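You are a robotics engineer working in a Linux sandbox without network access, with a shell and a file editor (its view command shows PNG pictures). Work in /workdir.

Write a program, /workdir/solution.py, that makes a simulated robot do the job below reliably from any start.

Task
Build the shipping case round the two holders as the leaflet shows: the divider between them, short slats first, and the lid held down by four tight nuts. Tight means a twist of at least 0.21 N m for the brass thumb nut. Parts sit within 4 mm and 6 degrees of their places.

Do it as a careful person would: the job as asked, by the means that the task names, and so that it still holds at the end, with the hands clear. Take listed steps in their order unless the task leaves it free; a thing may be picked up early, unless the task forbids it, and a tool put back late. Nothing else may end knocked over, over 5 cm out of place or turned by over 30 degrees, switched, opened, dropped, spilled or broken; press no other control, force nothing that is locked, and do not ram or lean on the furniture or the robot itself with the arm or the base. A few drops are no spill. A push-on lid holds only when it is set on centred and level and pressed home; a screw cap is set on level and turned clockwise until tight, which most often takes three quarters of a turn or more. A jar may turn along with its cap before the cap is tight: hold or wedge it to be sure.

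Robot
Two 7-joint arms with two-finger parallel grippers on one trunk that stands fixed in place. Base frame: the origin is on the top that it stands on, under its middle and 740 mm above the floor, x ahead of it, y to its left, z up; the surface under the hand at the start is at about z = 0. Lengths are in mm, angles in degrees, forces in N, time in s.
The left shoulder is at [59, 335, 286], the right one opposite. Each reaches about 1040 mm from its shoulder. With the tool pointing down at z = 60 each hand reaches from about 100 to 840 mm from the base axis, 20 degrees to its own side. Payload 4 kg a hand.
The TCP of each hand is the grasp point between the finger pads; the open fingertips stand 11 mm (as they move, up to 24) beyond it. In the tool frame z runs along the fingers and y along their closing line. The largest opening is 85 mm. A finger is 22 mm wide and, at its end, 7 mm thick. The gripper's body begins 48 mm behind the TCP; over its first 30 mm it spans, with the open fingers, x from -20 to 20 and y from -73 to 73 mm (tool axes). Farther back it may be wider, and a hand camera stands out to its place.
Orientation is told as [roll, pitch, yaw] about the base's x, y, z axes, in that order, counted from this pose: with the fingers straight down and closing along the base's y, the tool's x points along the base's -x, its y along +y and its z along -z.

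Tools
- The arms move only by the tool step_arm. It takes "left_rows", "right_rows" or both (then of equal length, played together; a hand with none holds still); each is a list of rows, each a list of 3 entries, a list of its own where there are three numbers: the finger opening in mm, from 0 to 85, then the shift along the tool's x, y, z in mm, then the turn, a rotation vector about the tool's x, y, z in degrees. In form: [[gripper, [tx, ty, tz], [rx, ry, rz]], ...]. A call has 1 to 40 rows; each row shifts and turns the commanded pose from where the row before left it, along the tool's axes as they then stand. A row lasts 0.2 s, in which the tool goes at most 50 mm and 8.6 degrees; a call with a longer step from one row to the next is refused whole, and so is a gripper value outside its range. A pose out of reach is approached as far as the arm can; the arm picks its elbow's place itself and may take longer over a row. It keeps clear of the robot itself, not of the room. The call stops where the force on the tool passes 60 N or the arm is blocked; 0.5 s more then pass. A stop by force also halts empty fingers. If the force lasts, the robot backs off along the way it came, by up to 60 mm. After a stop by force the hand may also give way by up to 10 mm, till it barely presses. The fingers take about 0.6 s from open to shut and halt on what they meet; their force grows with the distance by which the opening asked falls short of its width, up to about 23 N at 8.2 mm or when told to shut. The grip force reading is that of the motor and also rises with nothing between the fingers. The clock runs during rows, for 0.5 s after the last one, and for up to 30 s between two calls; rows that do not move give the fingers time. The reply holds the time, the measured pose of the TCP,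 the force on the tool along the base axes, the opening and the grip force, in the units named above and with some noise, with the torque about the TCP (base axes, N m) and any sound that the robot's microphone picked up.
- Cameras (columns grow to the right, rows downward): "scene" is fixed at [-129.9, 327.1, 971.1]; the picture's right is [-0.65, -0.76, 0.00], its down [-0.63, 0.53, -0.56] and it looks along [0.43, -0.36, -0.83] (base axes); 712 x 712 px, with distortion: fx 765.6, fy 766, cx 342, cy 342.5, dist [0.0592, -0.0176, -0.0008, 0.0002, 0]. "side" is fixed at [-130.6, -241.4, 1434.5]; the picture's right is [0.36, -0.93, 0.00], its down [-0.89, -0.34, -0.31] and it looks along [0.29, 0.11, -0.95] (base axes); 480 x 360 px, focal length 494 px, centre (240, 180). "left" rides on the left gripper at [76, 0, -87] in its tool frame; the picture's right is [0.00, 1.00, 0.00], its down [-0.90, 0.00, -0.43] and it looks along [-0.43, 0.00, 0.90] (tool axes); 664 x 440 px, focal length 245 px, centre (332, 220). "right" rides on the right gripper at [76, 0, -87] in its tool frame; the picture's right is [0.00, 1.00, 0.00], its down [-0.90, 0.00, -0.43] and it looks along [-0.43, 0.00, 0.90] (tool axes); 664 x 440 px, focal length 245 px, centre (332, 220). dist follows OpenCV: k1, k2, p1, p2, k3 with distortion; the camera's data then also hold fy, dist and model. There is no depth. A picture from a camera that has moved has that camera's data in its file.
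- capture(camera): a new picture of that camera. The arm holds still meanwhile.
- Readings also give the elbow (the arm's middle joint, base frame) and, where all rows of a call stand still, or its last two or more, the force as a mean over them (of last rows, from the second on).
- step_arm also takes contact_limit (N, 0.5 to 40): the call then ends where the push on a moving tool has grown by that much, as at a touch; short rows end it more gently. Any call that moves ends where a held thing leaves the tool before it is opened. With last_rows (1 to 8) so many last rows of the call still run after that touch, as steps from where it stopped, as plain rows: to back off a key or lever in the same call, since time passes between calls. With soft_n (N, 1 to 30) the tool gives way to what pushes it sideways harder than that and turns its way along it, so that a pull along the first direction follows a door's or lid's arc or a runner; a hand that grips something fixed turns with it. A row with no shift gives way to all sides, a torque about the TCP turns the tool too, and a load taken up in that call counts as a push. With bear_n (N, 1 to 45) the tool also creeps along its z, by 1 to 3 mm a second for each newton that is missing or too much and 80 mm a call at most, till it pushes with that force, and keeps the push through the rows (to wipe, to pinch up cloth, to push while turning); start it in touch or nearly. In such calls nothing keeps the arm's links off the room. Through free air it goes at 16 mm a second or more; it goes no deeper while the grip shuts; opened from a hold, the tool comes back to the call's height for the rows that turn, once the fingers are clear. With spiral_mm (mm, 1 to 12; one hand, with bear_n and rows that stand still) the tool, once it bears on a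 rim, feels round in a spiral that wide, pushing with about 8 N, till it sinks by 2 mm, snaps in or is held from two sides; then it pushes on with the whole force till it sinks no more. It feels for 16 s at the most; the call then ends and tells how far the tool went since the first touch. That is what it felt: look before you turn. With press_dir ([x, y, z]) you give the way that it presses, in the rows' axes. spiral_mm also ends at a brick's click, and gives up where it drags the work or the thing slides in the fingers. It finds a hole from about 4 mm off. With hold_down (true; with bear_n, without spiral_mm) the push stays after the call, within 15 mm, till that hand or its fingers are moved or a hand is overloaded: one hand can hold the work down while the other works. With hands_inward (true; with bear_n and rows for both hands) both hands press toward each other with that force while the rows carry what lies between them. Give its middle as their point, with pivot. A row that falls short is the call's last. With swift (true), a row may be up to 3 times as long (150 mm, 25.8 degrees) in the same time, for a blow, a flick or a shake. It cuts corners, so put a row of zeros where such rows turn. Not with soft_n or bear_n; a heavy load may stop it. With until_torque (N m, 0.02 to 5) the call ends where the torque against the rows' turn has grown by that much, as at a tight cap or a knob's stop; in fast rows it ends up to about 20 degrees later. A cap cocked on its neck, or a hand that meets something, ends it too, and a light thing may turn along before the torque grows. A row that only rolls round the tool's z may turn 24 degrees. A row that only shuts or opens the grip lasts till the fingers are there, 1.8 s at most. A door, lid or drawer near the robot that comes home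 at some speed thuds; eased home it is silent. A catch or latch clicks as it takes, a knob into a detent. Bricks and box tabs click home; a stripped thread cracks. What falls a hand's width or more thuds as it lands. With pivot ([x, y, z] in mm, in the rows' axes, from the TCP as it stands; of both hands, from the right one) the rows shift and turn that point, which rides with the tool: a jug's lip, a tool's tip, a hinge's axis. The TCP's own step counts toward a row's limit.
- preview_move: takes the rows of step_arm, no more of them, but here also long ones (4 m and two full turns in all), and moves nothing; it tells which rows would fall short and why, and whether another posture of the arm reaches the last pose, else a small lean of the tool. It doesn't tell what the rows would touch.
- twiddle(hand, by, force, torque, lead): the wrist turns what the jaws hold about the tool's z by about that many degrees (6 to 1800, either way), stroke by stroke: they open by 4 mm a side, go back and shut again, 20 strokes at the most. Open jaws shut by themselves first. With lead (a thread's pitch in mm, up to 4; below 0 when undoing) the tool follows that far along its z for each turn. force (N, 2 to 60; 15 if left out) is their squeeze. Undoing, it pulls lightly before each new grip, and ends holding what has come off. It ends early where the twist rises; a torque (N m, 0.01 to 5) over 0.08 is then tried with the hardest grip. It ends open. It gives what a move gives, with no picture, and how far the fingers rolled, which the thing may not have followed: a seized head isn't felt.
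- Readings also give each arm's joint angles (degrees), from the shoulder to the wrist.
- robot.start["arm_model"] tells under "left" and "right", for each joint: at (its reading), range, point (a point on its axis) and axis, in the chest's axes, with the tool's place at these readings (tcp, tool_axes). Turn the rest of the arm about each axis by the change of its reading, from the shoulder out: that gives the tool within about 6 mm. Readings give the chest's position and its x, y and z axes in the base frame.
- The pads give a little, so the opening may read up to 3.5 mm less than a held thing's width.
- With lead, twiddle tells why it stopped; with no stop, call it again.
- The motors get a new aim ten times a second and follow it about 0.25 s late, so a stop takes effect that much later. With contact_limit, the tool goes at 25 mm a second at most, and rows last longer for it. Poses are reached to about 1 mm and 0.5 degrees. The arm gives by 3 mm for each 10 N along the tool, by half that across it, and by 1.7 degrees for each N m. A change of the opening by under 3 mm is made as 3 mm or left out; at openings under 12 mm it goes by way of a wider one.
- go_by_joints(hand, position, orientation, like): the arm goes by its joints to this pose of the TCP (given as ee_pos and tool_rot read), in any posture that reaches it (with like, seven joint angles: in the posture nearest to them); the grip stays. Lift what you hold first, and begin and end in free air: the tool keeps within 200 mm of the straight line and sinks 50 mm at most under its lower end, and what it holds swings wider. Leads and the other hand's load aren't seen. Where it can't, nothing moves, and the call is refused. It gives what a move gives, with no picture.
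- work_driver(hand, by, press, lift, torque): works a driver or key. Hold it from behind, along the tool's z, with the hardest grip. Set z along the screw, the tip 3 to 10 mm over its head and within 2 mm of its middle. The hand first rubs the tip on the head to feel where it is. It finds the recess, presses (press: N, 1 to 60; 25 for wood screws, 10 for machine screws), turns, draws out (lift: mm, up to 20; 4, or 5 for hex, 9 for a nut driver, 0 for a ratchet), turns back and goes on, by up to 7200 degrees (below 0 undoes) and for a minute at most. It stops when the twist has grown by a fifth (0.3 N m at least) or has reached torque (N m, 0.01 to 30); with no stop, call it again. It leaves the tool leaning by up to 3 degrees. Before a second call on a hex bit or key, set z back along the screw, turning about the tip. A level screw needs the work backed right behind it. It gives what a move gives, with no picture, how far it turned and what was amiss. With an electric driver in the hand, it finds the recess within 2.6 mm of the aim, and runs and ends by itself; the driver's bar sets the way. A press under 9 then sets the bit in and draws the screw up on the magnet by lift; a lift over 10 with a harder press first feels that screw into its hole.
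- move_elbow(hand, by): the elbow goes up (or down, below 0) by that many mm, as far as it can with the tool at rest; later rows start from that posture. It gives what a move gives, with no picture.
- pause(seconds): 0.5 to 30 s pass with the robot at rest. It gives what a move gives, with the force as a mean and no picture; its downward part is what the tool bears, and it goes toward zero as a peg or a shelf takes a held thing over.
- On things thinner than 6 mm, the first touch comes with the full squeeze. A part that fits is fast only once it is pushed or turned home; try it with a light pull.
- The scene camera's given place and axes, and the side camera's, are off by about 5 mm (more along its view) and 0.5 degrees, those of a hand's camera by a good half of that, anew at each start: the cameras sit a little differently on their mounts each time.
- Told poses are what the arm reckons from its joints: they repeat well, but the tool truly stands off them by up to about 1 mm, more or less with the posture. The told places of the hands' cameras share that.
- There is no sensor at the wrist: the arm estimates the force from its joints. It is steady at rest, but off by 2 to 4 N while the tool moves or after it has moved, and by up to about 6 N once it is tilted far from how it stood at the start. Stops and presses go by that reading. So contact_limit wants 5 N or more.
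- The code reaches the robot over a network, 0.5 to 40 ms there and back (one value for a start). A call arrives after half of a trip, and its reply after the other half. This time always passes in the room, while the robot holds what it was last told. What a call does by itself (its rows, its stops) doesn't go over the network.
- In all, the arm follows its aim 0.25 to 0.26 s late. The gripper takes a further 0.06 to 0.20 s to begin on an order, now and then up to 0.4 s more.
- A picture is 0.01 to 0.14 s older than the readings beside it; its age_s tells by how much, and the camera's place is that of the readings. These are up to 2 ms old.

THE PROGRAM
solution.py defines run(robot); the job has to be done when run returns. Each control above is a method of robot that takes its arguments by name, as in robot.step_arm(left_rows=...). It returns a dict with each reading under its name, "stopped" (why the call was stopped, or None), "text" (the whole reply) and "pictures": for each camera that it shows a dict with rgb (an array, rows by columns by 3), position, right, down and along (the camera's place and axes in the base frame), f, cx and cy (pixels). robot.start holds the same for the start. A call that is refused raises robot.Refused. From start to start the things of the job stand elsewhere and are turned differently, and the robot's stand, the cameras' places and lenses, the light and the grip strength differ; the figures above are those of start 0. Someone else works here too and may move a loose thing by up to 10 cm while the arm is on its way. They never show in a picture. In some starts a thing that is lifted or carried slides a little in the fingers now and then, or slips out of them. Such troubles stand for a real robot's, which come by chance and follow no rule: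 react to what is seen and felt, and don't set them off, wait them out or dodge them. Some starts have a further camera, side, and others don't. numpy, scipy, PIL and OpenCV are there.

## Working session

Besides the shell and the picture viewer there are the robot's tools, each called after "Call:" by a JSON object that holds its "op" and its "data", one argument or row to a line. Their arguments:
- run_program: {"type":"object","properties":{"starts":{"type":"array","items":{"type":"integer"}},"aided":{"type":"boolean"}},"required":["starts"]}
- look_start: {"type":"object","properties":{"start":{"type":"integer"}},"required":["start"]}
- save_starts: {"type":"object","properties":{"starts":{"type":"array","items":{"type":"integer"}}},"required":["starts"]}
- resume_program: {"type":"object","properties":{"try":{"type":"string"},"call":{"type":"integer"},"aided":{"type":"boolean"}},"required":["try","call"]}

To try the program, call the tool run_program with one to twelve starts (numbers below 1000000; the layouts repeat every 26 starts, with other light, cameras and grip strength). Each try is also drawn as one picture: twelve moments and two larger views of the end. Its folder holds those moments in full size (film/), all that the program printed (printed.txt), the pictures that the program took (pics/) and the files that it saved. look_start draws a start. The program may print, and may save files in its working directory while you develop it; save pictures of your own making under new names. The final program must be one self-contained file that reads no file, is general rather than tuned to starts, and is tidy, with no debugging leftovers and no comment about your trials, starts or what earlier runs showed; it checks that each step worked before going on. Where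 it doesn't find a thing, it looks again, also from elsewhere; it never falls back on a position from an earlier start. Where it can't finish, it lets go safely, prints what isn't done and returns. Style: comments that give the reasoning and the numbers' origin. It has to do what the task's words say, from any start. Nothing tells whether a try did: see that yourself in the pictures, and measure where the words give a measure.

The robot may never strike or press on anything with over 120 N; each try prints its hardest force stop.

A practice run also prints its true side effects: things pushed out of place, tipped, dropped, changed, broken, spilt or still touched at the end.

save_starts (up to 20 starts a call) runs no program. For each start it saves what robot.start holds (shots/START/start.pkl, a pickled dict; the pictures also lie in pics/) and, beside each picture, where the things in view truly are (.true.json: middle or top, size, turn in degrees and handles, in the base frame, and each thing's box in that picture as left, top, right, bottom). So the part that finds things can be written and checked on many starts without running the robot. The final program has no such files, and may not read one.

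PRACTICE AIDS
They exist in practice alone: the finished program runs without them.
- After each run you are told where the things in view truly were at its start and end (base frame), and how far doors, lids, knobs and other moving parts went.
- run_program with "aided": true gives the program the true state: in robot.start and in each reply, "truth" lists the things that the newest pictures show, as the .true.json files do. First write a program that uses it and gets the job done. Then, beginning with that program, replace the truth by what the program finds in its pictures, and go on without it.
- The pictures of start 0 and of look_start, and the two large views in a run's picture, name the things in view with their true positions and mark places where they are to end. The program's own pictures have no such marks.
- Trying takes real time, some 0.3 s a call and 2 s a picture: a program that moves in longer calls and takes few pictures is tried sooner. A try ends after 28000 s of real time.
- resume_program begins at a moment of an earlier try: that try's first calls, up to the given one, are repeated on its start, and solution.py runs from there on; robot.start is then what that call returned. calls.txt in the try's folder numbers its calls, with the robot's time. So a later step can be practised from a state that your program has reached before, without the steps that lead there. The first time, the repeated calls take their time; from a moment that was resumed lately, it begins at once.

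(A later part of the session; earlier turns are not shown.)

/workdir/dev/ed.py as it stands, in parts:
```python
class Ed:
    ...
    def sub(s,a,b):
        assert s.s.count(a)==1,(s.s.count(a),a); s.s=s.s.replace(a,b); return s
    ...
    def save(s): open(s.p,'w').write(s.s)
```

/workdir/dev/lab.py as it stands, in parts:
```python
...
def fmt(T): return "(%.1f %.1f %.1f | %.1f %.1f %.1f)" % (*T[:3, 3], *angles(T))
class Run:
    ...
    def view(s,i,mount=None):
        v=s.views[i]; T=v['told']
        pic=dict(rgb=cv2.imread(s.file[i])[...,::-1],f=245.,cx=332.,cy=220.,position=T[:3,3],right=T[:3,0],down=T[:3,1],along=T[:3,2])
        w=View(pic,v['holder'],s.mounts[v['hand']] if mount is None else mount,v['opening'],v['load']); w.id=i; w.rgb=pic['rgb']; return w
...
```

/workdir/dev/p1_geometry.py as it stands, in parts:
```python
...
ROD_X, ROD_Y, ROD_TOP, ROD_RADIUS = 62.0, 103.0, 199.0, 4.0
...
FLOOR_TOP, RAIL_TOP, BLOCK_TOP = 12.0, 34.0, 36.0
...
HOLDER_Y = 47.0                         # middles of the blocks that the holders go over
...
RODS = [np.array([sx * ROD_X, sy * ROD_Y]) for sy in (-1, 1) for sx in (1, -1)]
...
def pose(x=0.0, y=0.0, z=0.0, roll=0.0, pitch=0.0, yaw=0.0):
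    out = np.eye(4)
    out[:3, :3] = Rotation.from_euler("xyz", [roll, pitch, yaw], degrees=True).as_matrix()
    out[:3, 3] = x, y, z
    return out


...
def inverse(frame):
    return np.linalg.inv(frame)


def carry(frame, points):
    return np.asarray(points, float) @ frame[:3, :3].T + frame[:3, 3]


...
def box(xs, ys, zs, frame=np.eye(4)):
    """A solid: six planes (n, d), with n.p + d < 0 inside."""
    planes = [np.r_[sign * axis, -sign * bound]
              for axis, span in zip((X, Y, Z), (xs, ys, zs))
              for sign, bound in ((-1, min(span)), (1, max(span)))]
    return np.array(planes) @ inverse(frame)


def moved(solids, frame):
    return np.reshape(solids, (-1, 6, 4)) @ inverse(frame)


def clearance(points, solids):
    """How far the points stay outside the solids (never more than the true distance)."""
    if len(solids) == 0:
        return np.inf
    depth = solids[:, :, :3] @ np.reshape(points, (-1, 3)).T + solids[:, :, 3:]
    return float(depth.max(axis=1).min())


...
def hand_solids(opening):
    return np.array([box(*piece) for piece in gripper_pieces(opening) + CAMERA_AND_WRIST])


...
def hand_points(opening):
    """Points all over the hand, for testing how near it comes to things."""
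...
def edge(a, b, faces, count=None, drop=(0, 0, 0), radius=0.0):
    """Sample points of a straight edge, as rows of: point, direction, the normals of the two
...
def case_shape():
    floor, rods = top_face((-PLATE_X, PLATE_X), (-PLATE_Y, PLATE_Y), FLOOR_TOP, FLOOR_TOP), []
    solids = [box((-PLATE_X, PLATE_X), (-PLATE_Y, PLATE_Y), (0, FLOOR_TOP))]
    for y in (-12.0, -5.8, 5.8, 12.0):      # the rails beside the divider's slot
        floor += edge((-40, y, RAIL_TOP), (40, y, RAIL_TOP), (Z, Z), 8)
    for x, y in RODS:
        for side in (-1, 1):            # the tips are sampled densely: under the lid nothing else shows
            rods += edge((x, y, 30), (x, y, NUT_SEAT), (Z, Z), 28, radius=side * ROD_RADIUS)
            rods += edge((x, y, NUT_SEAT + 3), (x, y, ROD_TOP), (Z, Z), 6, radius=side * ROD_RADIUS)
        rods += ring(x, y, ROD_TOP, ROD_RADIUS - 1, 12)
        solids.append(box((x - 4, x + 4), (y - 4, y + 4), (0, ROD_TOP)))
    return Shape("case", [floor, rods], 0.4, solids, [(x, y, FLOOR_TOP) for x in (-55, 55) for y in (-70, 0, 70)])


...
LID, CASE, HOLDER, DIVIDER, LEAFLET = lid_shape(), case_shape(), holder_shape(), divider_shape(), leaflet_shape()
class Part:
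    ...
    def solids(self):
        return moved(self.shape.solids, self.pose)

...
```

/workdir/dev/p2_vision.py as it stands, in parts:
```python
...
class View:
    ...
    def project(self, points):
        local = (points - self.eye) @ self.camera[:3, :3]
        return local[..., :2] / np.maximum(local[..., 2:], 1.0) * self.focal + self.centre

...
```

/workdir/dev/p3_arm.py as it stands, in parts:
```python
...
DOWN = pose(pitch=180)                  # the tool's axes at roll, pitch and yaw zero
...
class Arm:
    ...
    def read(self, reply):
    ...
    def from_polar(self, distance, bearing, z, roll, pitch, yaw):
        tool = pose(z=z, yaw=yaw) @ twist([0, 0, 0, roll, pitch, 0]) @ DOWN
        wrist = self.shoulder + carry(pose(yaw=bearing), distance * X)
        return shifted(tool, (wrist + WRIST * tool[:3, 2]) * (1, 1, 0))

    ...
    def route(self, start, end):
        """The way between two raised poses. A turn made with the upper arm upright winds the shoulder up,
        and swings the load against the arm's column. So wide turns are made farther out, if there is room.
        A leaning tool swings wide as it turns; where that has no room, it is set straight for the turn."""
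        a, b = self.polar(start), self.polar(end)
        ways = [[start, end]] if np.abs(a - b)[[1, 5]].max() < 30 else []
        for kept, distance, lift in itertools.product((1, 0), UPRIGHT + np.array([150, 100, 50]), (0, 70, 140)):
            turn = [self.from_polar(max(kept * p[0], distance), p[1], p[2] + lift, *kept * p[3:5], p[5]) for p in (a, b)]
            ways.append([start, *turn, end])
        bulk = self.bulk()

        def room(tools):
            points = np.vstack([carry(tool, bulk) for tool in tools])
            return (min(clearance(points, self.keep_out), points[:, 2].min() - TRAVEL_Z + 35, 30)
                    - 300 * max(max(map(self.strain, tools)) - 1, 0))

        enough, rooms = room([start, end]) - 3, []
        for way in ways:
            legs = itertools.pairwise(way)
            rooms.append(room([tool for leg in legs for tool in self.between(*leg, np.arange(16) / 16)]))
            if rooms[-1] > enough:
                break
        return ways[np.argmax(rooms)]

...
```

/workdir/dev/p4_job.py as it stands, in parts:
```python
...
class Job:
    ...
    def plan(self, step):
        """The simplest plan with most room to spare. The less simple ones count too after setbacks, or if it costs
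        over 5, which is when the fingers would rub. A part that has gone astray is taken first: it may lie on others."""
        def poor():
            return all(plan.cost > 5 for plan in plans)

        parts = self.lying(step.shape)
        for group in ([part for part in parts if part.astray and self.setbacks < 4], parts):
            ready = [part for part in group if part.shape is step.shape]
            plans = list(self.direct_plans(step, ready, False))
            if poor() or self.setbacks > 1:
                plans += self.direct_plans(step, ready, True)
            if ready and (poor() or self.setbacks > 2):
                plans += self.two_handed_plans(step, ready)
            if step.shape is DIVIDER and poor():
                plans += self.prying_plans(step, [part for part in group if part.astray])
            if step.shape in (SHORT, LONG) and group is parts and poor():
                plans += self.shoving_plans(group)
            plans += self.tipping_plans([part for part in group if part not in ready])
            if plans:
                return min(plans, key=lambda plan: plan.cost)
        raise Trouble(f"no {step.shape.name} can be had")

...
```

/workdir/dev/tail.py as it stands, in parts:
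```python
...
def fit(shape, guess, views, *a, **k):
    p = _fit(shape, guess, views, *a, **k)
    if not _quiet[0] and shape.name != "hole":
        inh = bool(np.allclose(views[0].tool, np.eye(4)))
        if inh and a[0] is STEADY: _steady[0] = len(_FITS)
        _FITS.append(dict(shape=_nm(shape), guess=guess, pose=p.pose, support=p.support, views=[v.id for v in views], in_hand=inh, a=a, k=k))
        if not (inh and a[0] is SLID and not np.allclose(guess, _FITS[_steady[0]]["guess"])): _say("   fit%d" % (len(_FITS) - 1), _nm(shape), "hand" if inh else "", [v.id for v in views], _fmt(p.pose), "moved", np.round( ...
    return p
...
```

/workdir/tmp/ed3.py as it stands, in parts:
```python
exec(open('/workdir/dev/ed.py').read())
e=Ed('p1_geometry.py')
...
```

View /workdir/tmp/a.jpg

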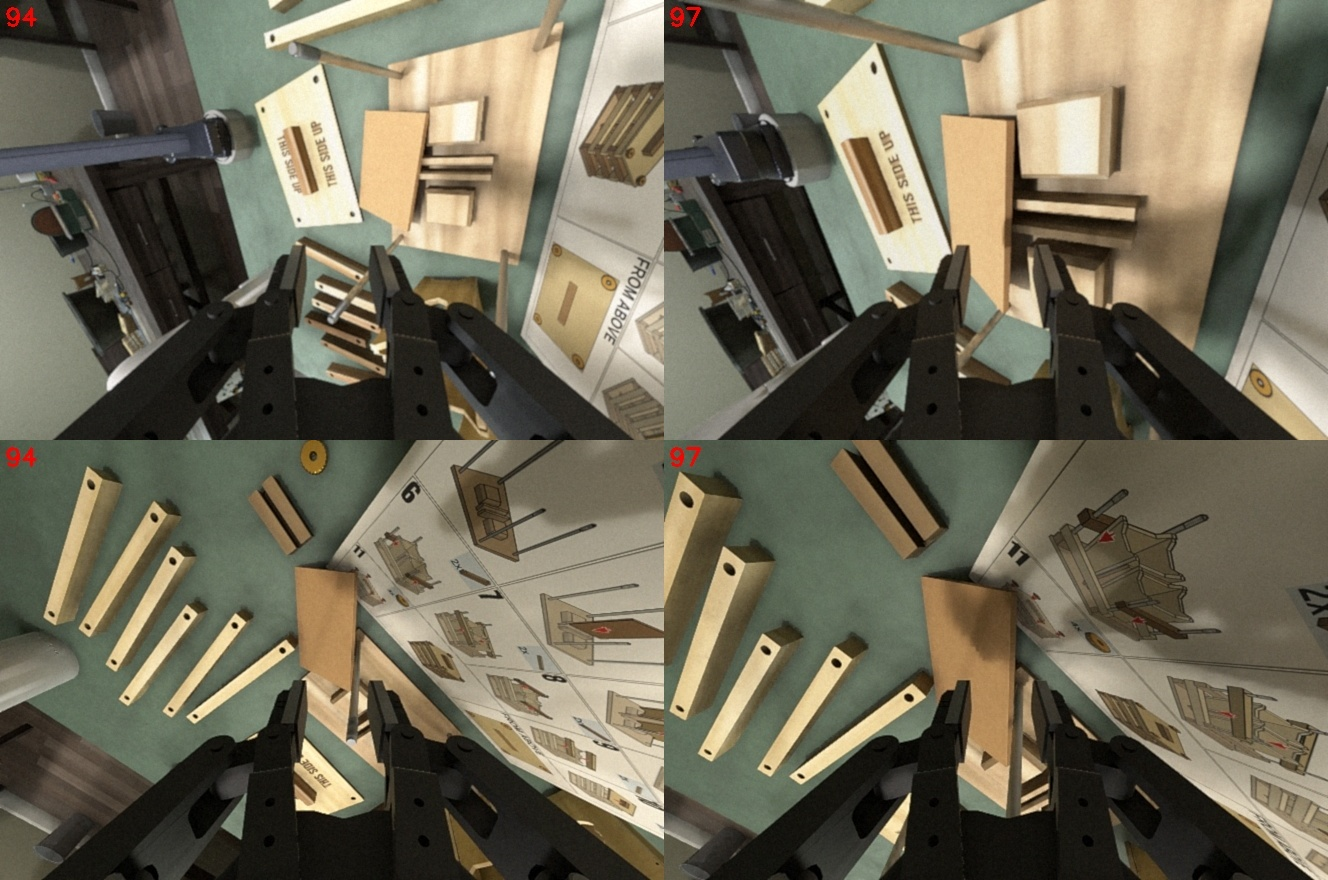

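```bash
cd /workdir && cat > tmp/rod.py <<'E'
exec(open('/workdir/dev/lab.py').read().split("if __name__")[0])
for case,tool,o in ((pose(404.7,-59.8),pose(381.9,-70.2,67.6,-33.3,-0.3,-98.2)@DOWN,35),(pose(405.6,-110.6),pose(495.3,29.4,115.4,-6.5,-.6,-136)@DOWN,33)):
    rods=carry(case,[(x,y,z) for x,y in RODS for z in np.linspace(20,ROD_TOP,40)])
    loc=carry(inverse(tool),rods); S=hand_solids(o)
    d=(S[:,:,:3]@loc.T+S[:,:,3:]).max(1); k,n=np.unravel_index(d.argmin(),d.shape)
    print('rod axis to hand solids',d.min(),'piece',k,'of',len(S),loc[n],rods[n],'| hand points to case',clearance(carry(tool,hand_points(o)),moved(CASE.solids,case)))
E
python3 tmp/rod.py; cat tmp/pl.py
```

```text
rod axis to hand solids 27.693911617517514 piece 11 of 13 [ 123.69  -10.82 -139.9 ] [466.7   43.2  189.82] | hand points to case 20.710621955055288
rod axis to hand solids 8.212634688209505 piece 10 of 13 [-46.21   1.03 -56.06] [467.6   -7.6  171.46] | hand points to case 6.017160799723914
"""pl.py RUN_START CALL|last : plan offline from a saved state"""
import os,sys,glob
src=''.join(open('/workdir/dev/'+f).read() for f in ('p1_geometry.py','p2_vision.py','p3_arm.py','p4_job.py','tail.py'))
os.chdir('/workdir/tmp'); exec(src)
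_say=print
def load(name,call):
    r,s=name.split('_'); S=pickle.load(open('/workdir/runs/%03d_start%s/log.pkl'%(int(r),s),'rb'))['states']
    return _restore(None,S[int(call)])
if __name__=='__main__':
    job=load(sys.argv[1],sys.argv[2]); job.tried=[]
    step=job.steps[0]; parts=job.lying(step.shape)
    for name,ps in (('pry',job.prying_plans(step,parts) if step.shape is DIVIDER else []),('shove',job.shoving_plans(parts) if step.shape in (SHORT,LONG) else [])):
        t=time.time(); ps=sorted(ps,key=lambda p:p.cost); print(name,len(ps),'%.1fs'%(time.time()-t)); seen=[]
        for p in ps:
            k=_fmt(p.part.resting()@p.grasp,True)
            if k in seen: continue
            seen.append(k)
            if len(seen)<9: print('  %.1f'%p.cost,p.arm.name,k,'w%.0f o%d'%(p.width,p.opening),'meet' if p.meeting else '',p.shove if p.shove is None else p.shove.round())
    job.plan(step)
```

Call:
{"op": "resume_program", "data": {
  "try": "038_start126",
  "call": 554
}}

```text
start 126: the program ran to its end; ended at 957 s after 106 calls; force stops 0; side effects: none; picture: runs/041_start126/film.png
truly, at the start (base frame, mm): case floor middle [405.0, 40.0, 99.0], turned -90.0 degrees; short slat middle [255.0, -156.0, 14.0], turned -3.0 degrees; short slat middle [238.0, -208.0, 14.0], turned 0.0 degrees; long slat middle [270.0, 225.0, 14.0], turned 7.0 degrees; long slat middle [283.0, 280.0, 14.0], turned 2.0 degrees; short slat middle [246.0, -249.0, 14.0], turned -2.0 degrees; short slat middle [271.0, -299.0, 14.0], turned -4.0 degrees; long slat middle [312.0, 336.0, 14.0], turned 0.0 degrees; long slat middle [300.0, 372.0, 14.0], turned 0.0 degrees; short slat middle [231.0, -344.0, 14.0], turned -2.0 degrees; short slat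 middle [225.0, -424.0, 14.0], turned 21.0 degrees; long slat middle [299.0, 418.0, 14.0], turned -1.0 degrees; long slat middle [268.0, 510.0, 14.0], turned -8.0 degrees; waxed holder middle [421.0, -173.0, 79.0], turned -74.0 degrees; waxed holder middle [422.0, -317.0, 79.0], turned -88.0 degrees; card divider middle [481.0, 317.0, 76.0], turned -108.0 degrees
truly, at the end (base frame, mm): case floor middle [405.0, 40.0, 99.0], turned -90.0 degrees; short slat middle [405.0, 144.0, 26.0], turned -180.0 degrees; short slat middle [405.0, -62.0, 80.0], turned 0.0 degrees; long slat middle [468.0, 41.0, 53.0], turned 90.0 degrees; long slat middle [344.0, 41.0, 53.0], turned 90.0 degrees; short slat middle [405.0, 144.0, 134.0], turned 180.0 degrees; short slat middle [405.0, -64.0, 26.0], turned 0.0 degrees; long slat middle [344.0, 41.0, 161.0], turned 90.0 degrees; long slat middle [467.0, 40.0, 161.0], turned 91.0 degrees; short slat middle [405.0, 143.0, 80.0], turned -180.0 degrees; short slat middle [406.0, -62.0, 134.0], turned -180.0 degrees; long slat middle [467.0, 40.0, 107.0], turned 90.0 degrees; long slat middle [343.0, 41.0, 107.0], turned 90.0 degrees; waxed holder middle [406.0, 87.0, 91.0], turned -90.0 degrees; waxed holder middle [405.0, -6.0, 91.0], turned -90.0 degrees; card divider middle [405.0, 40.0, 82.0], turned -180.0 degrees
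end: real 578 s, robot 956 s, 660 calls, 9 steps left
```

```bash
cd /workdir && grep -n "== call\|TROUBLE\|  plan\|detect long" runs/041_start126/log.txt | cut -c1-260; sed -n 1,14p runs/041_start126/log.txt | cut -c1-260; sed -n 115,126p runs/040_start13/log.txt | cut -c1-300;  sed -n 157,166p runs/040_start13/log.txt | cut -c1-300; sed -n 117,125p runs/040_start15/log.txt | cut -c1-300;  sed -n 158,165p runs/040_start15/log.txt | cut -c1-300
```

```text
1:== call 554 real 445s: put_in, 11 steps left, next long slat
2:   plan 7.2s cost 5.5 left long slat  (310.2 343.1 0.1 | -0.5 0.1 -179.9) tool (444.1 338.0 44.6 | -0.5 0.1 -179.9) w0 o6   SHOVE [-75.  -0.  -0.]
9:== call 561 real 467s: survey, 11 steps left, next long slat
18:   detect long slat 0.3s (239.8 342.7 0.1 | 0.2 -0.2 0.4)s0.94 (299.7 372.6 0.1 | -0.1 -0.1 0.0)s0.90
20:   plan 4.8s cost 5.0 left long slat  (299.7 372.6 0.1 | -0.1 -0.1 0.0) tool (386.8 372.7 31.6 | 0.1 -14.9 180.0) w18 o38 MEET (420.0 93.2 334.2 | 0.0 -19.5 -90.0)(420.0 -0.0 340.0 | -0.0 22.5 -90.0)  
30:== call 590 real 510s: hand_over, 11 steps left, next long slat
46:== call 607 real 532s: insert, 11 steps left, next long slat
69:== call 626 real 551s: put_in, 10 steps left, next long slat
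70:   plan 0.0s cost 1.1 left long slat  (239.8 342.7 0.1 | 0.2 -0.2 0.4) tool (244.4 342.6 29.8 | 0.2 19.8 0.4) w18 o38   
81:== call 638 real 561s: insert, 10 steps left, next long slat
106:== call 660 real 578s: end
== call 554 real 445s: put_in, 11 steps left, next long slat
   plan 7.2s cost 5.5 left long slat  (310.2 343.1 0.1 | -0.5 0.1 -179.9) tool (444.1 338.0 44.6 | -0.5 0.1 -179.9) w0 o6   SHOVE [-75.  -0.  -0.]
#555 t805.6 r5.6 step_arm right {'right_rows': 24} [418.7, -500.7, 298.7] [0.3, 0.1, -40.1] F [1.2, -1.9, 1.2] M [0.35, 0.31, 0.08] w 26.1 g0 q [-65, 21, -55, 92, 17, 76, 148]  
#556 t811.7 r3.1 step_arm left {'left_rows': 28} [443.9, 338.5, 86.9] [0.0, -0.2, 179.9] F [0.2, 0.6, -0.2] M [-0.04, 0.02, 0.23] w 6.0 g0 q [-19, 32, -24, 115, 20, 37, -18]  
   fit0 long slat  [558] (310.1 342.6 -0.0 | 0.0 -0.0 -179.9) moved [0.1, 0.4, -0.0, 0.0, -0.0, -0.0] s1.00
#559 t815.3 r1.2 step_arm left {'left_rows': 10, 'contact_limit': 8} [443.9, 337.3, 43.9] [0.0, -0.1, -179.6] F [0.3, -0.4, -1.3] M [0.03, 0.25, -0.07] w 6.0 g0 q [-16, 37, -21, 117, 25, 30, -23]  
#560 t819.2 r2.8 step_arm left {'left_rows': 17, 'contact_limit': 8} [368.9, 336.8, 44.6] [0.0, -0.1, -179.6] F [0.7, 0.4, -1.5] M [-0.25, 0.21, 0.13] w 6.0 g0 q [-15, 31, -18, 131, 26, 21, -26]  
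#561 t820.0 r0.4 step_arm left {'left_rows': 1} [374.7, 336.7, 44.6] [0.0, -0.1, -179.6] F [-0.2, 0.6, -1.6] M [-0.12, -0.12, -0.06] w 6.0 g0 q [-15, 32, -18, 130, 26, 22, -25]  
== call 561 real 467s: survey, 11 steps left, next long slat
#562 t827.1 r3.3 step_arm left {'left_rows': 33} [398.3, 470.3, 270.5] [-0.2, 24.6, 9.7] F [-0.9, -0.3, -2.1] M [-0.07, 0.01, 0.26] w 85.2 g0 q [-56, 50, -79, 80, 37, 109, 149]  
#565 t830.5 r1.1 step_arm left {'left_rows': 9} [500.1, 400.6, 319.2] [0.4, 15.0, 70.2] F [0.6, -0.9, -3.0] M [0.12, 0.18, 0.08] w 85.2 g0 q [-50, 39, -66, 72, 20, 93, 99]  
#568 t834.9 r1.5 step_arm left {'left_rows': 14} [420.4, 429.8, 289.6] [-0.1, 0.3, 149.9] F [-0.4, 0.4, -1.3] M [0.09, -0.09, 0.07] w 85.2 g0 q [-51, 15, -44, 97, 11, 72, 34]  
#571 t837.7 r0.8 step_arm left {'left_rows': 6} [410.6, 249.8, 260.7] [0.1, 9.8, 130.4] F [0.0, 0.2, 0.3] M [-0.06, 0.05, -0.07] w 85.2 g0 q [-43, 11, -58, 110, 4, 56, 34]  
#574 t842.9 r1.7 step_arm left {'left_rows': 18} [329.3, 170.8, 269.1] [-0.5, 19.9, 59.8] F [-1.4, 0.6, -1.0] M [-0.09, -0.18, 0.09] w 85.2 g0 q [-49, 31, -88, 109, 12, 67, 78]  
   astray divider 2.9s (318.1 -132.7 22.6 | 89.8 24.6 171.9)s0.76
== call 136 real 223s: put_in, 24 steps left, next divider
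   plan 5.9s cost 5.3 right divider ASTRAY (318.1 -132.7 22.6 | 89.8 24.6 171.9) tool (372.1 -89.9 55.3 | -33.4 0.2 -98.0) w15 o28 MEET (420.0 -78.3 348.7 | 0.0 -46.1 90.0)(420.0 0.0 340.0 | 0.0 43.9 90.0) PRY 
#137 t252.6 r7.3 step_arm left {'left_rows': 11} [420.7, 500.0, 298.8] [-0.3, 0.1, 39.8] F [0.0, -0.2, -1.7] M [-0.13, 0.1, -0.19] w 85.3 g0 q [-60, 19, -47, 92, 14, 76, 151]  
#138 t256.6 r2.1 step_arm right {'right_rows': 17} [394.9, -92.6, 255.5] [-33.4, 0.3, -97.8] F [-2.2, -1.0, 0.4] M [0.11, -0.35, 0.05] w 27.9 g0 q [2, 43, -42, 72, 3, 96, 42]  
   fit11 divider  [140] (317.8 -132.4 22.0 | 89.6 24.5 171.7) moved [0.6, -0.4, 0.3, -0.0, -0.3, 0.1] s0.84
#141 t259.1 r0.8 step_arm right {'right_rows': 5} [394.1, -92.7, 89.2] [-33.7, 0.3, -98.2] F [-0.5, -0.8, 0.1] M [0.22, -0.13, 0.12] w 27.9 g0 q [2, 56, -38, 83, 9, 75, 44]  
   fit12 divider  [143] (316.8 -131.9 21.2 | 90.0 24.2 172.1) moved [1.4, -0.3, 0.3, 0.2, 0.4, 0.2] s1.00
   fit13 divider  [140, 143] (318.1 -132.3 22.9 | 89.9 24.5 171.9) moved [-2.0, 1.0, -0.2, -0.0, -0.2, -0.3] s0.85
#144 t262.6 r1.4 step_arm right {'right_rows': 10, 'contact_limit': 8} [380.6, -90.7, 67.3] [-33.2, 0.3, -98.3] F [-1.5, -1.1, -0.8] M [0.17, 0.07, -0.07] w 27.9 g0 q [3, 56, -37, 87, 10, 70, 43] stopped in row 9 (right hand): the force on the tool changed by as much as was asked; the commanded pose
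!! TROUBLE the fingers met something on the way to the divider
#145 t264.1 r0.9 step_arm right {'right_rows': 5} [381.1, -89.9, 248.9] [-33.0, 0.4, -98.4] F [-2.0, -0.5, -0.2] M [0.11, -0.16, 0.01] w 27.9 g0 q [1, 42, -42, 76, 2, 93, 41]  
== call 179 real 311s: put_in, 24 steps left, next divider
   plan 6.5s cost 5.6 right divider ASTRAY (318.3 -132.0 23.1 | -89.6 -24.6 -8.1) tool (369.4 -68.6 56.7 | -21.4 0.3 -97.9) w20 o40 MEET (420.0 -92.3 336.7 | 0.0 44.6 -90.0)(420.0 0.0 340.0 | -0.0 45.4 90.0) PRY 
#180 t343.4 r8.1 step_arm left {'left_rows': 11} [421.1, 499.5, 299.3] [0.1, -0.1, 40.1] F [-0.5, -0.3, -0.7] M [-0.16, -0.08, -0.12] w 85.3 g0 q [-64, 21, -54, 91, 18, 76, 148]  
#181 t347.1 r2.1 step_arm right {'right_rows': 16} [384.4, -69.7, 244.9] [-21.3, 0.3, -97.9] F [-1.0, -0.1, 0.0] M [0.14, -0.12, -0.07] w 39.9 g0 q [4, 37, -44, 82, 8, 84, 36]  
   fit14 divider  [183] (318.1 -132.5 21.7 | -90.1 -24.4 -7.8) moved [-0.7, 1.2, -0.5, -0.4, -0.2, 0.2] s0.82
#184 t349.9 r0.8 step_arm right {'right_rows': 5} [383.9, -71.2, 94.1] [-21.8, -0.1, -97.9] F [-0.6, -1.1, -1.1] M [0.14, -0.02, -0.07] w 39.9 g0 q [6, 48, -39, 92, 14, 64, 36]  
   fit15 divider  [186] (317.0 -132.2 21.0 | -90.2 -24.0 -7.8) moved [-1.3, 0.2, 0.1, -0.1, -0.0, 0.4] s1.00
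   fit16 divider  [183, 186] (318.0 -132.3 22.5 | -90.1 -24.5 -7.8) moved [1.5, -1.0, 0.1, 0.1, 0.0, -0.5] s0.89
#187 t353.3 r1.4 step_arm right {'right_rows': 10, 'contact_limit': 8} [373.4, -69.5, 66.0] [-21.6, -0.2, -97.8] F [-0.9, -1.1, 1.5] M [0.14, -0.01, 0.09] w 39.7 g0 q [7, 50, -38, 95, 15, 59, 35] stopped in row 9 (right hand): the force on the tool changed by as much as was asked; the commanded pose
!! TROUBLE the fingers met something on the way to the divider
   plan 11.9s cost 6.4 right divider ASTRAY (405.5 -6.5 33.3 | 89.7 38.5 134.1) tool (436.8 -21.7 75.7 | -7.5 0.2 -135.7) w20 o26 MEET (420.0 -53.9 373.1 | 0.0 -49.3 90.0)(420.0 0.0 340.0 | -0.0 40.7 90.0) PRY 
#137 t252.6 r9.0 step_arm left {'left_rows': 11} [420.4, 500.0, 299.6] [-0.5, -0.2, 40.1] F [0.7, 0.0, 0.7] M [0.08, 0.04, 0.14] w 84.7 g0 q [-53, 16, -35, 92, 9, 74, 156]  
#138 t256.2 r2.1 step_arm right {'right_rows': 15} [439.2, -24.9, 236.6] [-7.8, 0.2, -135.5] F [0.3, -0.2, 1.8] M [-0.03, 0.07, -0.03] w 25.6 g0 q [14, 32, -33, 82, 9, 70, -1]  
   fit11 divider  [140] (405.0 -7.7 31.8 | 90.1 38.9 134.1) moved [0.5, -1.5, -1.2, 0.4, 0.0, -0.4] s1.00
#141 t258.6 r0.7 step_arm right {'right_rows': 4} [439.8, -26.2, 115.7] [-7.3, 0.1, -136.2] F [1.0, -1.2, 2.7] M [0.11, 0.21, -0.06] w 25.6 g0 q [15, 40, -30, 93, 15, 52, -5]  
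   fit12 divider  [143] (404.8 -6.4 31.5 | 90.1 38.6 134.3) moved [1.0, 0.4, 0.8, -0.1, 0.2, 0.3] s0.97
   fit13 divider  [140, 143] (404.3 -8.4 35.3 | 89.3 39.6 133.6) moved [-3.2, 2.3, -1.7, -0.4, -0.5, -1.0] s0.78
#144 t261.6 r1.3 step_arm right {'right_rows': 9, 'contact_limit': 8} [437.6, -24.9, 96.7] [-6.6, 0.4, -135.8] F [0.6, -1.1, 2.1] M [0.04, 0.15, -0.06] w 25.6 g0 q [17, 42, -29, 94, 16, 49, -6] stopped in row 7 (right hand): the force on the tool changed by as much as was asked; the commanded pose n
!! TROUBLE the fingers met something on the way to the divider
   plan 6.0s cost 6.5 left divider ASTRAY (405.6 -6.6 33.2 | 89.8 38.4 134.2) tool (492.8 32.7 75.7 | 7.6 -0.2 44.3) w20 o28 MEET (420.0 78.3 348.7 | 0.0 -46.1 -90.0)(420.0 0.0 340.0 | 0.0 43.9 -90.0) PRY 
#180 t336.7 r7.4 step_arm left {'left_rows': 7} [497.1, 29.8, 235.1] [7.4, -0.7, 44.1] F [0.4, 0.3, 2.0] M [-0.01, -0.06, 0.07] w 27.6 g0 q [21, 42, -31, 64, 21, 86, 87]  
   fit14 divider  [182] (405.0 -6.3 33.5 | 90.1 38.7 134.3) moved [0.3, 0.7, -0.2, 0.2, 0.1, -0.3] s0.91
#183 t339.1 r0.7 step_arm left {'left_rows': 4} [495.3, 28.5, 115.6] [7.6, 0.2, 44.5] F [-0.6, 0.8, 2.2] M [-0.16, -0.17, 0.08] w 27.6 g0 q [20, 49, -29, 74, 23, 70, 84]  
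   fit15 divider  [185] (405.2 -6.0 33.7 | 90.1 38.5 134.3) moved [-0.0, 0.2, 0.3, -0.0, -0.0, 0.2] s0.85
   fit16 divider  [182, 185] (405.0 -6.2 34.1 | 90.3 38.6 134.4) moved [-0.3, 0.2, -0.3, 0.1, 0.1, -0.1] s0.88
#186 t342.6 r1.5 step_arm left {'left_rows': 10, 'contact_limit': 8} [493.2, 31.4, 85.6] [7.4, 0.3, 44.2] F [1.4, 2.5, 2.0] M [-0.27, 0.03, 0.15] w 27.6 g0 q [20, 51, -29, 77, 24, 66, 83] stopped in row 10 (left hand): the force on the tool changed by as much as was asked; the commanded pose now lie
!! TROUBLE the fingers met something on the way to the divider
```

```bash
cd /workdir && cat > tmp/blk.py <<'E'
exec(open('/workdir/dev/lab.py').read().split("if __name__")[0])
R=Run('40_13'); vs=[R.view(94),R.view(97)]
case=fit(CASE,pose(404.7,-59.8),vs).pose; print(fmt(case))
ims=[]
for v in vs:
    im=cv2.resize(np.ascontiguousarray(v.rgb[...,::-1]),None,fx=3,fy=3,interpolation=cv2.INTER_CUBIC)
    def rect(xs,ys,z,c):
        p=v.project(carry(case,[(xs[0],ys[0],z),(xs[1],ys[0],z),(xs[1],ys[1],z),(xs[0],ys[1],z)]))
        cv2.polylines(im,[np.round((p+.5)*3-.5).astype(np.int32)],True,c,1)
    for s in (-1,1):
        rect((-40,40),(5.8*s,12*s),34,(0,0,255)); rect((-23,23),(47*s-19,47*s+19),36,(255,0,0))
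    ims.append(im[150:900,950:1600])
cv2.imwrite('tmp/a.jpg',np.hstack(ims))
E
python3 tmp/blk.py
```

```text
(404.6 -60.1 -0.9 | -0.1 0.1 -0.0)
```

View /workdir/tmp/a.jpg

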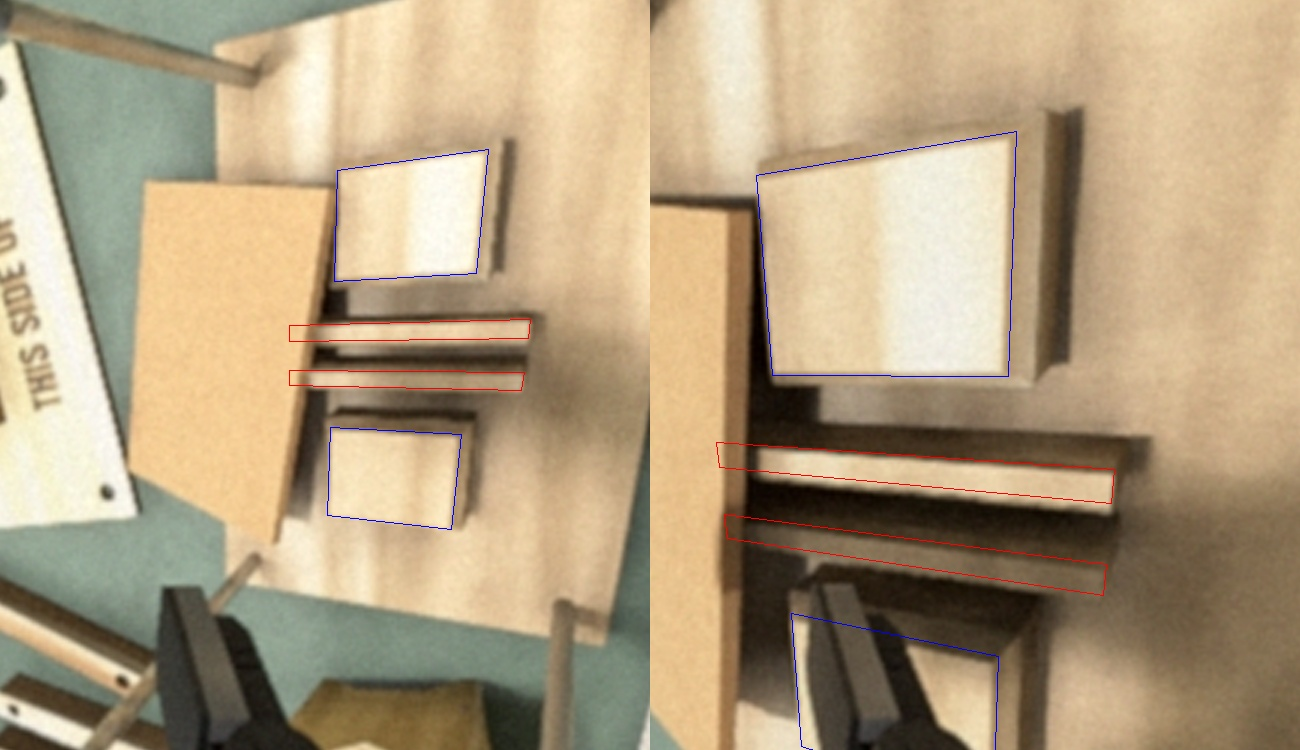

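```bash
cd /workdir && python3 - <<'E'
exec(open('/workdir/dev/ed.py').read())
Ed('p1_geometry.py').sub('''    for y in (-12.0, -5.8, 5.8, 12.0):      # the rails beside the divider's slot
        floor += edge((-40, y, RAIL_TOP), (40, y, RAIL_TOP), (Z, Z), 8)
''','''    for side in (-1, 1):                # a rail beside the divider's slot, and the block for a holder
        rail = (5.8 * side, 12.0 * side)
        floor += [row for y in rail for row in edge((-40, y, RAIL_TOP), (40, y, RAIL_TOP), (Z, Z), 8)]
        solids.append(box((-40, 40), rail, (0, RAIL_TOP)))
        solids.append(box((-23, 23), (-19, 19), (0, BLOCK_TOP), pose(y=HOLDER_Y * side)))
''').save()
Ed('p3_arm.py').sub('''            turn = [self.from_polar(max(kept * p[0], distance), p[1], p[2] + lift, *kept * p[3:5], p[5]) for p in (a, b)]
''','''            turn = [self.from_polar(max(kept * out, distance), bearing, z + lift, kept * roll, kept * pitch, yaw)
                    for out, bearing, z, roll, pitch, yaw in (a, b)]
''').save()
Ed('p4_job.py').sub('''        """The simplest plan with most room to spare. The less simple ones count too after setbacks, or if it costs
        over 5, which is when the fingers would rub. A part that has gone astray is taken first: it may lie on others."""
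''','''        """The simplest plan with most room to spare. The less simple ones count too after setbacks, or if
        it costs over 5, which is when the fingers would rub. A part that has gone astray is taken first,
        since it may lie on others."""
''').save()
E
awk 'length>120 {print FILENAME": "FNR}' dev/p*.py; sed -n 310,332p dev/p1_geometry.py; python3 tmp/pl.py 40_13 90; ls runs | grep ^029; cat runs/029_start31/printed.txt; grep -n "== call\|TROUBLE\|~~" runs/029_start31/log.txt | cut -c1-140 | head -70; sed -n '/^_RESUME/,$p' runs/029_start31/solution.py | cut -c1-200 | head -70
```

```text
    feet = [(x, y, 0) for x in (-27, 27) for y in (-22, 22)]
    corners = [(on_wide(-35, 0), on_wide(*wide_top[0])), (on_wide(35, 0), on_wide(*wide_top[-1]))]
    return Shape("holder", groups, 0.55, solids, inner, feet, 7.5, spines=corners, holds=holds)


def divider_shape():
    top = DIVIDER_HEIGHT
    edges = top_face((-50, 50), (-3, 3), top, top, ends=2)
    for sx, sy in itertools.product((-1, 1), repeat=2):
        edges += edge((50 * sx, 3 * sy, 0), (50 * sx, 3 * sy, top), (sx * X, sy * Y), 12)
        edges += edge((50 * sx, 3 * sy, 0), (0, 3 * sy, 0), (-Z, sy * Y / 11), 5)       # it shows only if it lies
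    return Shape("divider", [edges], 0.65, [box((-50, 50), (-3, 3), (0, top))],
                 [(x, 0, z) for x in (-42, 0, 42) for z in (60, 100, top)],
                 [(-40, 0, 0), (40, 0, 0)], 6.0, rest=STAND_BOTTOM, spines=[((50, 3, 0), (50, 3, top))],
                 holds=[(pose(x, 0, z), 6.0) for x in (-38, 0, 38) for z in (12, 70, top - 12)],
                 flip=pose(z=top, roll=180))


def nut_shapes():
    """A knurled disc on a collar of 18 by 5 mm, in each of NUT_LIES with the edges that then show well."""
    def lying(lie, groups, least, face, period, width=2 * NUT_RADIUS, holds=()):
        solids = [box((-12, 12), (-12, 12), (0, NUT_HEIGHT), lie)]
        inner = carry(lie, [row[:3] for row in ring(0, 0, face, 8.5, 6)])
pry 2573 5.7s
  5.9 right (363.9 -108.7 56.2 | -21.4 0.3 -98.1) w20 o26 meet None
  6.2 right (372.2 -89.7 55.6 | -33.4 0.3 -98.1) w15 o21 meet None
  6.2 right (366.7 -88.9 56.3 | -21.4 0.3 -98.1) w20 o26 meet None
  6.9 right (370.8 -89.5 60.2 | -21.4 0.3 -98.1) w15 o21 meet None
  6.9 right (368.0 -109.3 60.1 | -21.4 0.3 -98.1) w15 o21 meet None
  7.2 left (366.7 -88.9 56.3 | 21.4 -0.3 81.9) w20 o26 meet None
  7.3 right (357.3 -107.8 55.3 | -10.4 0.3 -98.1) w28 o34 meet None
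  7.4 right (376.2 -90.3 58.9 | -33.4 0.3 -98.1) w11 o17 meet None
shove 0 0.0s
   plan 5.7s cost 5.9 right divider ASTRAY (318.2 -132.3 22.8 | -89.7 -24.6 -8.2) tool (363.9 -108.7 56.2 | -21.4 0.3 -98.1) w20 o26 MEET (420.0 -65.1 361.2 | -0.0 -47.8 90.0)(420.0 -0.0 340.0 | -0.0 42.2 90.0) PRY 
029_start27
029_start31
029_start37
029_start39
029_start41
029_start42
029_start43
029_start44
Looking again: the short slat isn't where it was.
Looking again: the nut slipped out of the fingers.
Looking again: the nut slipped out of the fingers.
Looking again: the nut slipped out of the fingers.
Looking again: no nut can be had.
Looking again: no nut can be had.
Looking again: no nut can be had.
Looking again: no nut can be had.
Looking again: no nut can be had.
Looking again: no nut can be had.
Not done: nut.
end: real 1641 s, robot 1093 s, 724 calls, 1 steps left
1:== call 0 real 0s: survey, 20 steps left, next divider
17:== call 13 real 45s: survey, 20 steps left, next divider
33:== call 26 real 101s: put_in, 20 steps left, next divider
44:== call 34 real 124s: insert, 20 steps left, next divider
69:== call 48 real 156s: put_in, 19 steps left, next holder
81:== call 57 real 175s: insert, 19 steps left, next holder
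109:== call 72 real 214s: put_in, 18 steps left, next holder
120:== call 80 real 227s: insert, 18 steps left, next holder
146:== call 94 real 262s: put_in, 17 steps left, next short slat
157:== call 102 real 275s: insert, 17 steps left, next short slat
177:== call 114 real 304s: put_in, 16 steps left, next short slat
188:== call 122 real 320s: insert, 16 steps left, next short slat
212:== call 136 real 342s: put_in, 15 steps left, next long slat
225:== call 146 real 362s: insert, 15 steps left, next long slat
245:== call 158 real 384s: put_in, 14 steps left, next long slat
256:== call 166 real 399s: insert, 14 steps left, next long slat
276:== call 178 real 422s: put_in, 13 steps left, next short slat
288:== call 187 real 441s: insert, 13 steps left, next short slat
308:== call 199 real 468s: put_in, 12 steps left, next short slat
314:!! TROUBLE the short slat isn't where it was
316:== call 204 real 481s: survey, 12 steps left, next short slat
328:== call 216 real 510s: put_in, 12 steps left, next short slat
339:== call 224 real 528s: insert, 12 steps left, next short slat
361:== call 237 real 547s: put_in, 11 steps left, next long slat
373:== call 246 real 563s: insert, 11 steps left, next long slat
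393:== call 258 real 591s: put_in, 10 steps left, next long slat
404:== call 266 real 604s: insert, 10 steps left, next long slat
425:== call 278 real 629s: put_in, 9 steps left, next short slat
438:== call 288 real 649s: insert, 9 steps left, next short slat
460:== call 301 real 674s: put_in, 8 steps left, next short slat
471:== call 309 real 690s: insert, 8 steps left, next short slat
491:== call 321 real 710s: put_in, 7 steps left, next long slat
503:== call 330 real 727s: insert, 7 steps left, next long slat
522:== call 342 real 753s: put_in, 6 steps left, next long slat
533:== call 350 real 769s: insert, 6 steps left, next long slat
553:== call 363 real 796s: insert, 6 steps left, next long slat
578:== call 379 real 820s: put_in, 5 steps left, next lid
590:== call 388 real 840s: insert, 5 steps left, next lid
611:== call 402 real 878s: survey, 4 steps left, next nut
620:== call 414 real 903s: survey, 4 steps left, next nut
630:== call 427 real 930s: put_in, 4 steps left, next nut
632:~~ will drop nut after rows 30
643:== call 436 real 963s: insert, 4 steps left, next nut
646:~~ dropping near (407.2 -229.5 244.0 | -0.3 0.2 140.1)
649:!! TROUBLE the nut slipped out of the fingers
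651:== call 440 real 968s: survey, 4 steps left, next nut
666:== call 464 real 1018s: put_in, 4 steps left, next nut
677:== call 472 real 1044s: insert, 4 steps left, next nut
698:== call 486 real 1086s: put_in, 3 steps left, next nut
700:~~ will drop nut after rows 32
710:~~ dropping near (361.3 -238.0 155.8 | -0.1 0.2 179.8)
713:!! TROUBLE the nut slipped out of the fingers
716:== call 498 real 1117s: survey, 3 steps left, next nut
731:== call 522 real 1176s: put_in, 3 steps left, next nut
742:== call 530 real 1202s: insert, 3 steps left, next nut
763:== call 544 real 1233s: put_in, 2 steps left, next nut
765:~~ will drop nut after rows 84
776:== call 553 real 1267s: insert, 2 steps left, next nut
797:== call 567 real 1299s: put_in, 1 steps left, next nut
799:~~ will drop nut after rows 40
809:~~ dropping near (405.1 219.5 234.9 | 0.0 0.4 80.0)
812:!! TROUBLE the nut slipped out of the fingers
814:== call 578 real 1329s: survey, 1 steps left, next nut
829:== call 602 real 1379s: put_in, 1 steps left, next nut
830:!! TROUBLE no nut can be had
831:== call 602 real 1379s: survey, 1 steps left, next nut
841:== call 614 real 1408s: survey, 1 steps left, next nut
852:== call 627 real 1435s: put_in, 1 steps left, next nut
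853:!! TROUBLE no nut can be had
854:== call 627 real 1435s: survey, 1 steps left, next nut
_RESUME = None
def experiment(job): job.run()
# practice only: lets go of the load at a chosen row of a carry, as a slip would
_rng = np.random.default_rng(0); _drop = dict(rows=None, n=0)
def DROP(shape, n): return None
_pick = Job.pick
def _pick2(self, plan):
    part = plan.part; _drop["n"] += 1; _drop["rows"] = DROP(part.shape, _drop["n"])
    if _drop["rows"] is not None: _say("~~ will drop", part.shape.name, "after rows", _drop["rows"])
    return _pick(self, plan)
Job.pick = _pick2
_send = Arm.send
def _send2(self, rows, **options):
    k = _drop["rows"]
    if self.load is None or k is None: return _send(self, rows, **options)
    if len(rows) > 36: return _send2(self, rows[:36], **options) or _send2(self, rows[36:], **options)
    if k >= len(rows):
        _drop["rows"] -= len(rows); return _send(self, rows, **options)
    _drop["rows"] = None; w = self.load.shape.width + 7
    _say("~~ dropping near", _fmt(functools.reduce(np.matmul, (twist(np.r_[s, t]) for _, s, t in rows[:k + 1]), self.tool), True))
    self.read(self.robot.step_arm(**{self.name + "_rows": rows[:k] + [[w, *r[1:]] for r in rows[k:k + 3]] + [[w, [0, 0, 0], [0, 0, 0]]]}))
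    return _send(self, [[0.0, [0, 0, 0], [0, 0, 0]]])
Arm.send = _send2
def _seed(job):
    global _rng
    _rng = np.random.default_rng(int(abs(job.arms[0].robot.start["right_ee_pos"][0]) * 1000 + abs(job.arms[0].robot.start["left_ee_pos"][1]) * 10))
# drops each nut once, somewhere on its carry
_dropped = set(); _job = []
def DROP(shape, n):
    left = len(_job[0].steps)
    if shape is NUT and left not in _dropped:
        _dropped.add(left); return int(_rng.integers(12, 85))
def experiment(job):
    _seed(job); _job.append(job)
    job.steps = [s for s in job.steps if s.shape]
    job.run()

def run(robot):
    job = None
    try:
        if _RESUME:
            n, d = pickle.loads(base64.b64decode(_RESUME)); proxy = _Proxy(robot, n); job = _restore(proxy, d)
        else:
            proxy = _Proxy(robot, 0); job = Job(proxy)
        experiment(job)
    except Exception:
        traceback.print_exc(); _say(traceback.format_exc())
    finally:
        if job: _mark(job, "end")
        pickle.dump(dict(fits=_FITS, views=_VIEWS, states=_STATES), open("log.pkl", "wb"))
        print("end: real %.0f s, robot %.0f s, %d calls, %d steps left" % (time.time() - _T0, proxy.t, proxy.n, len(job.steps)))
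```

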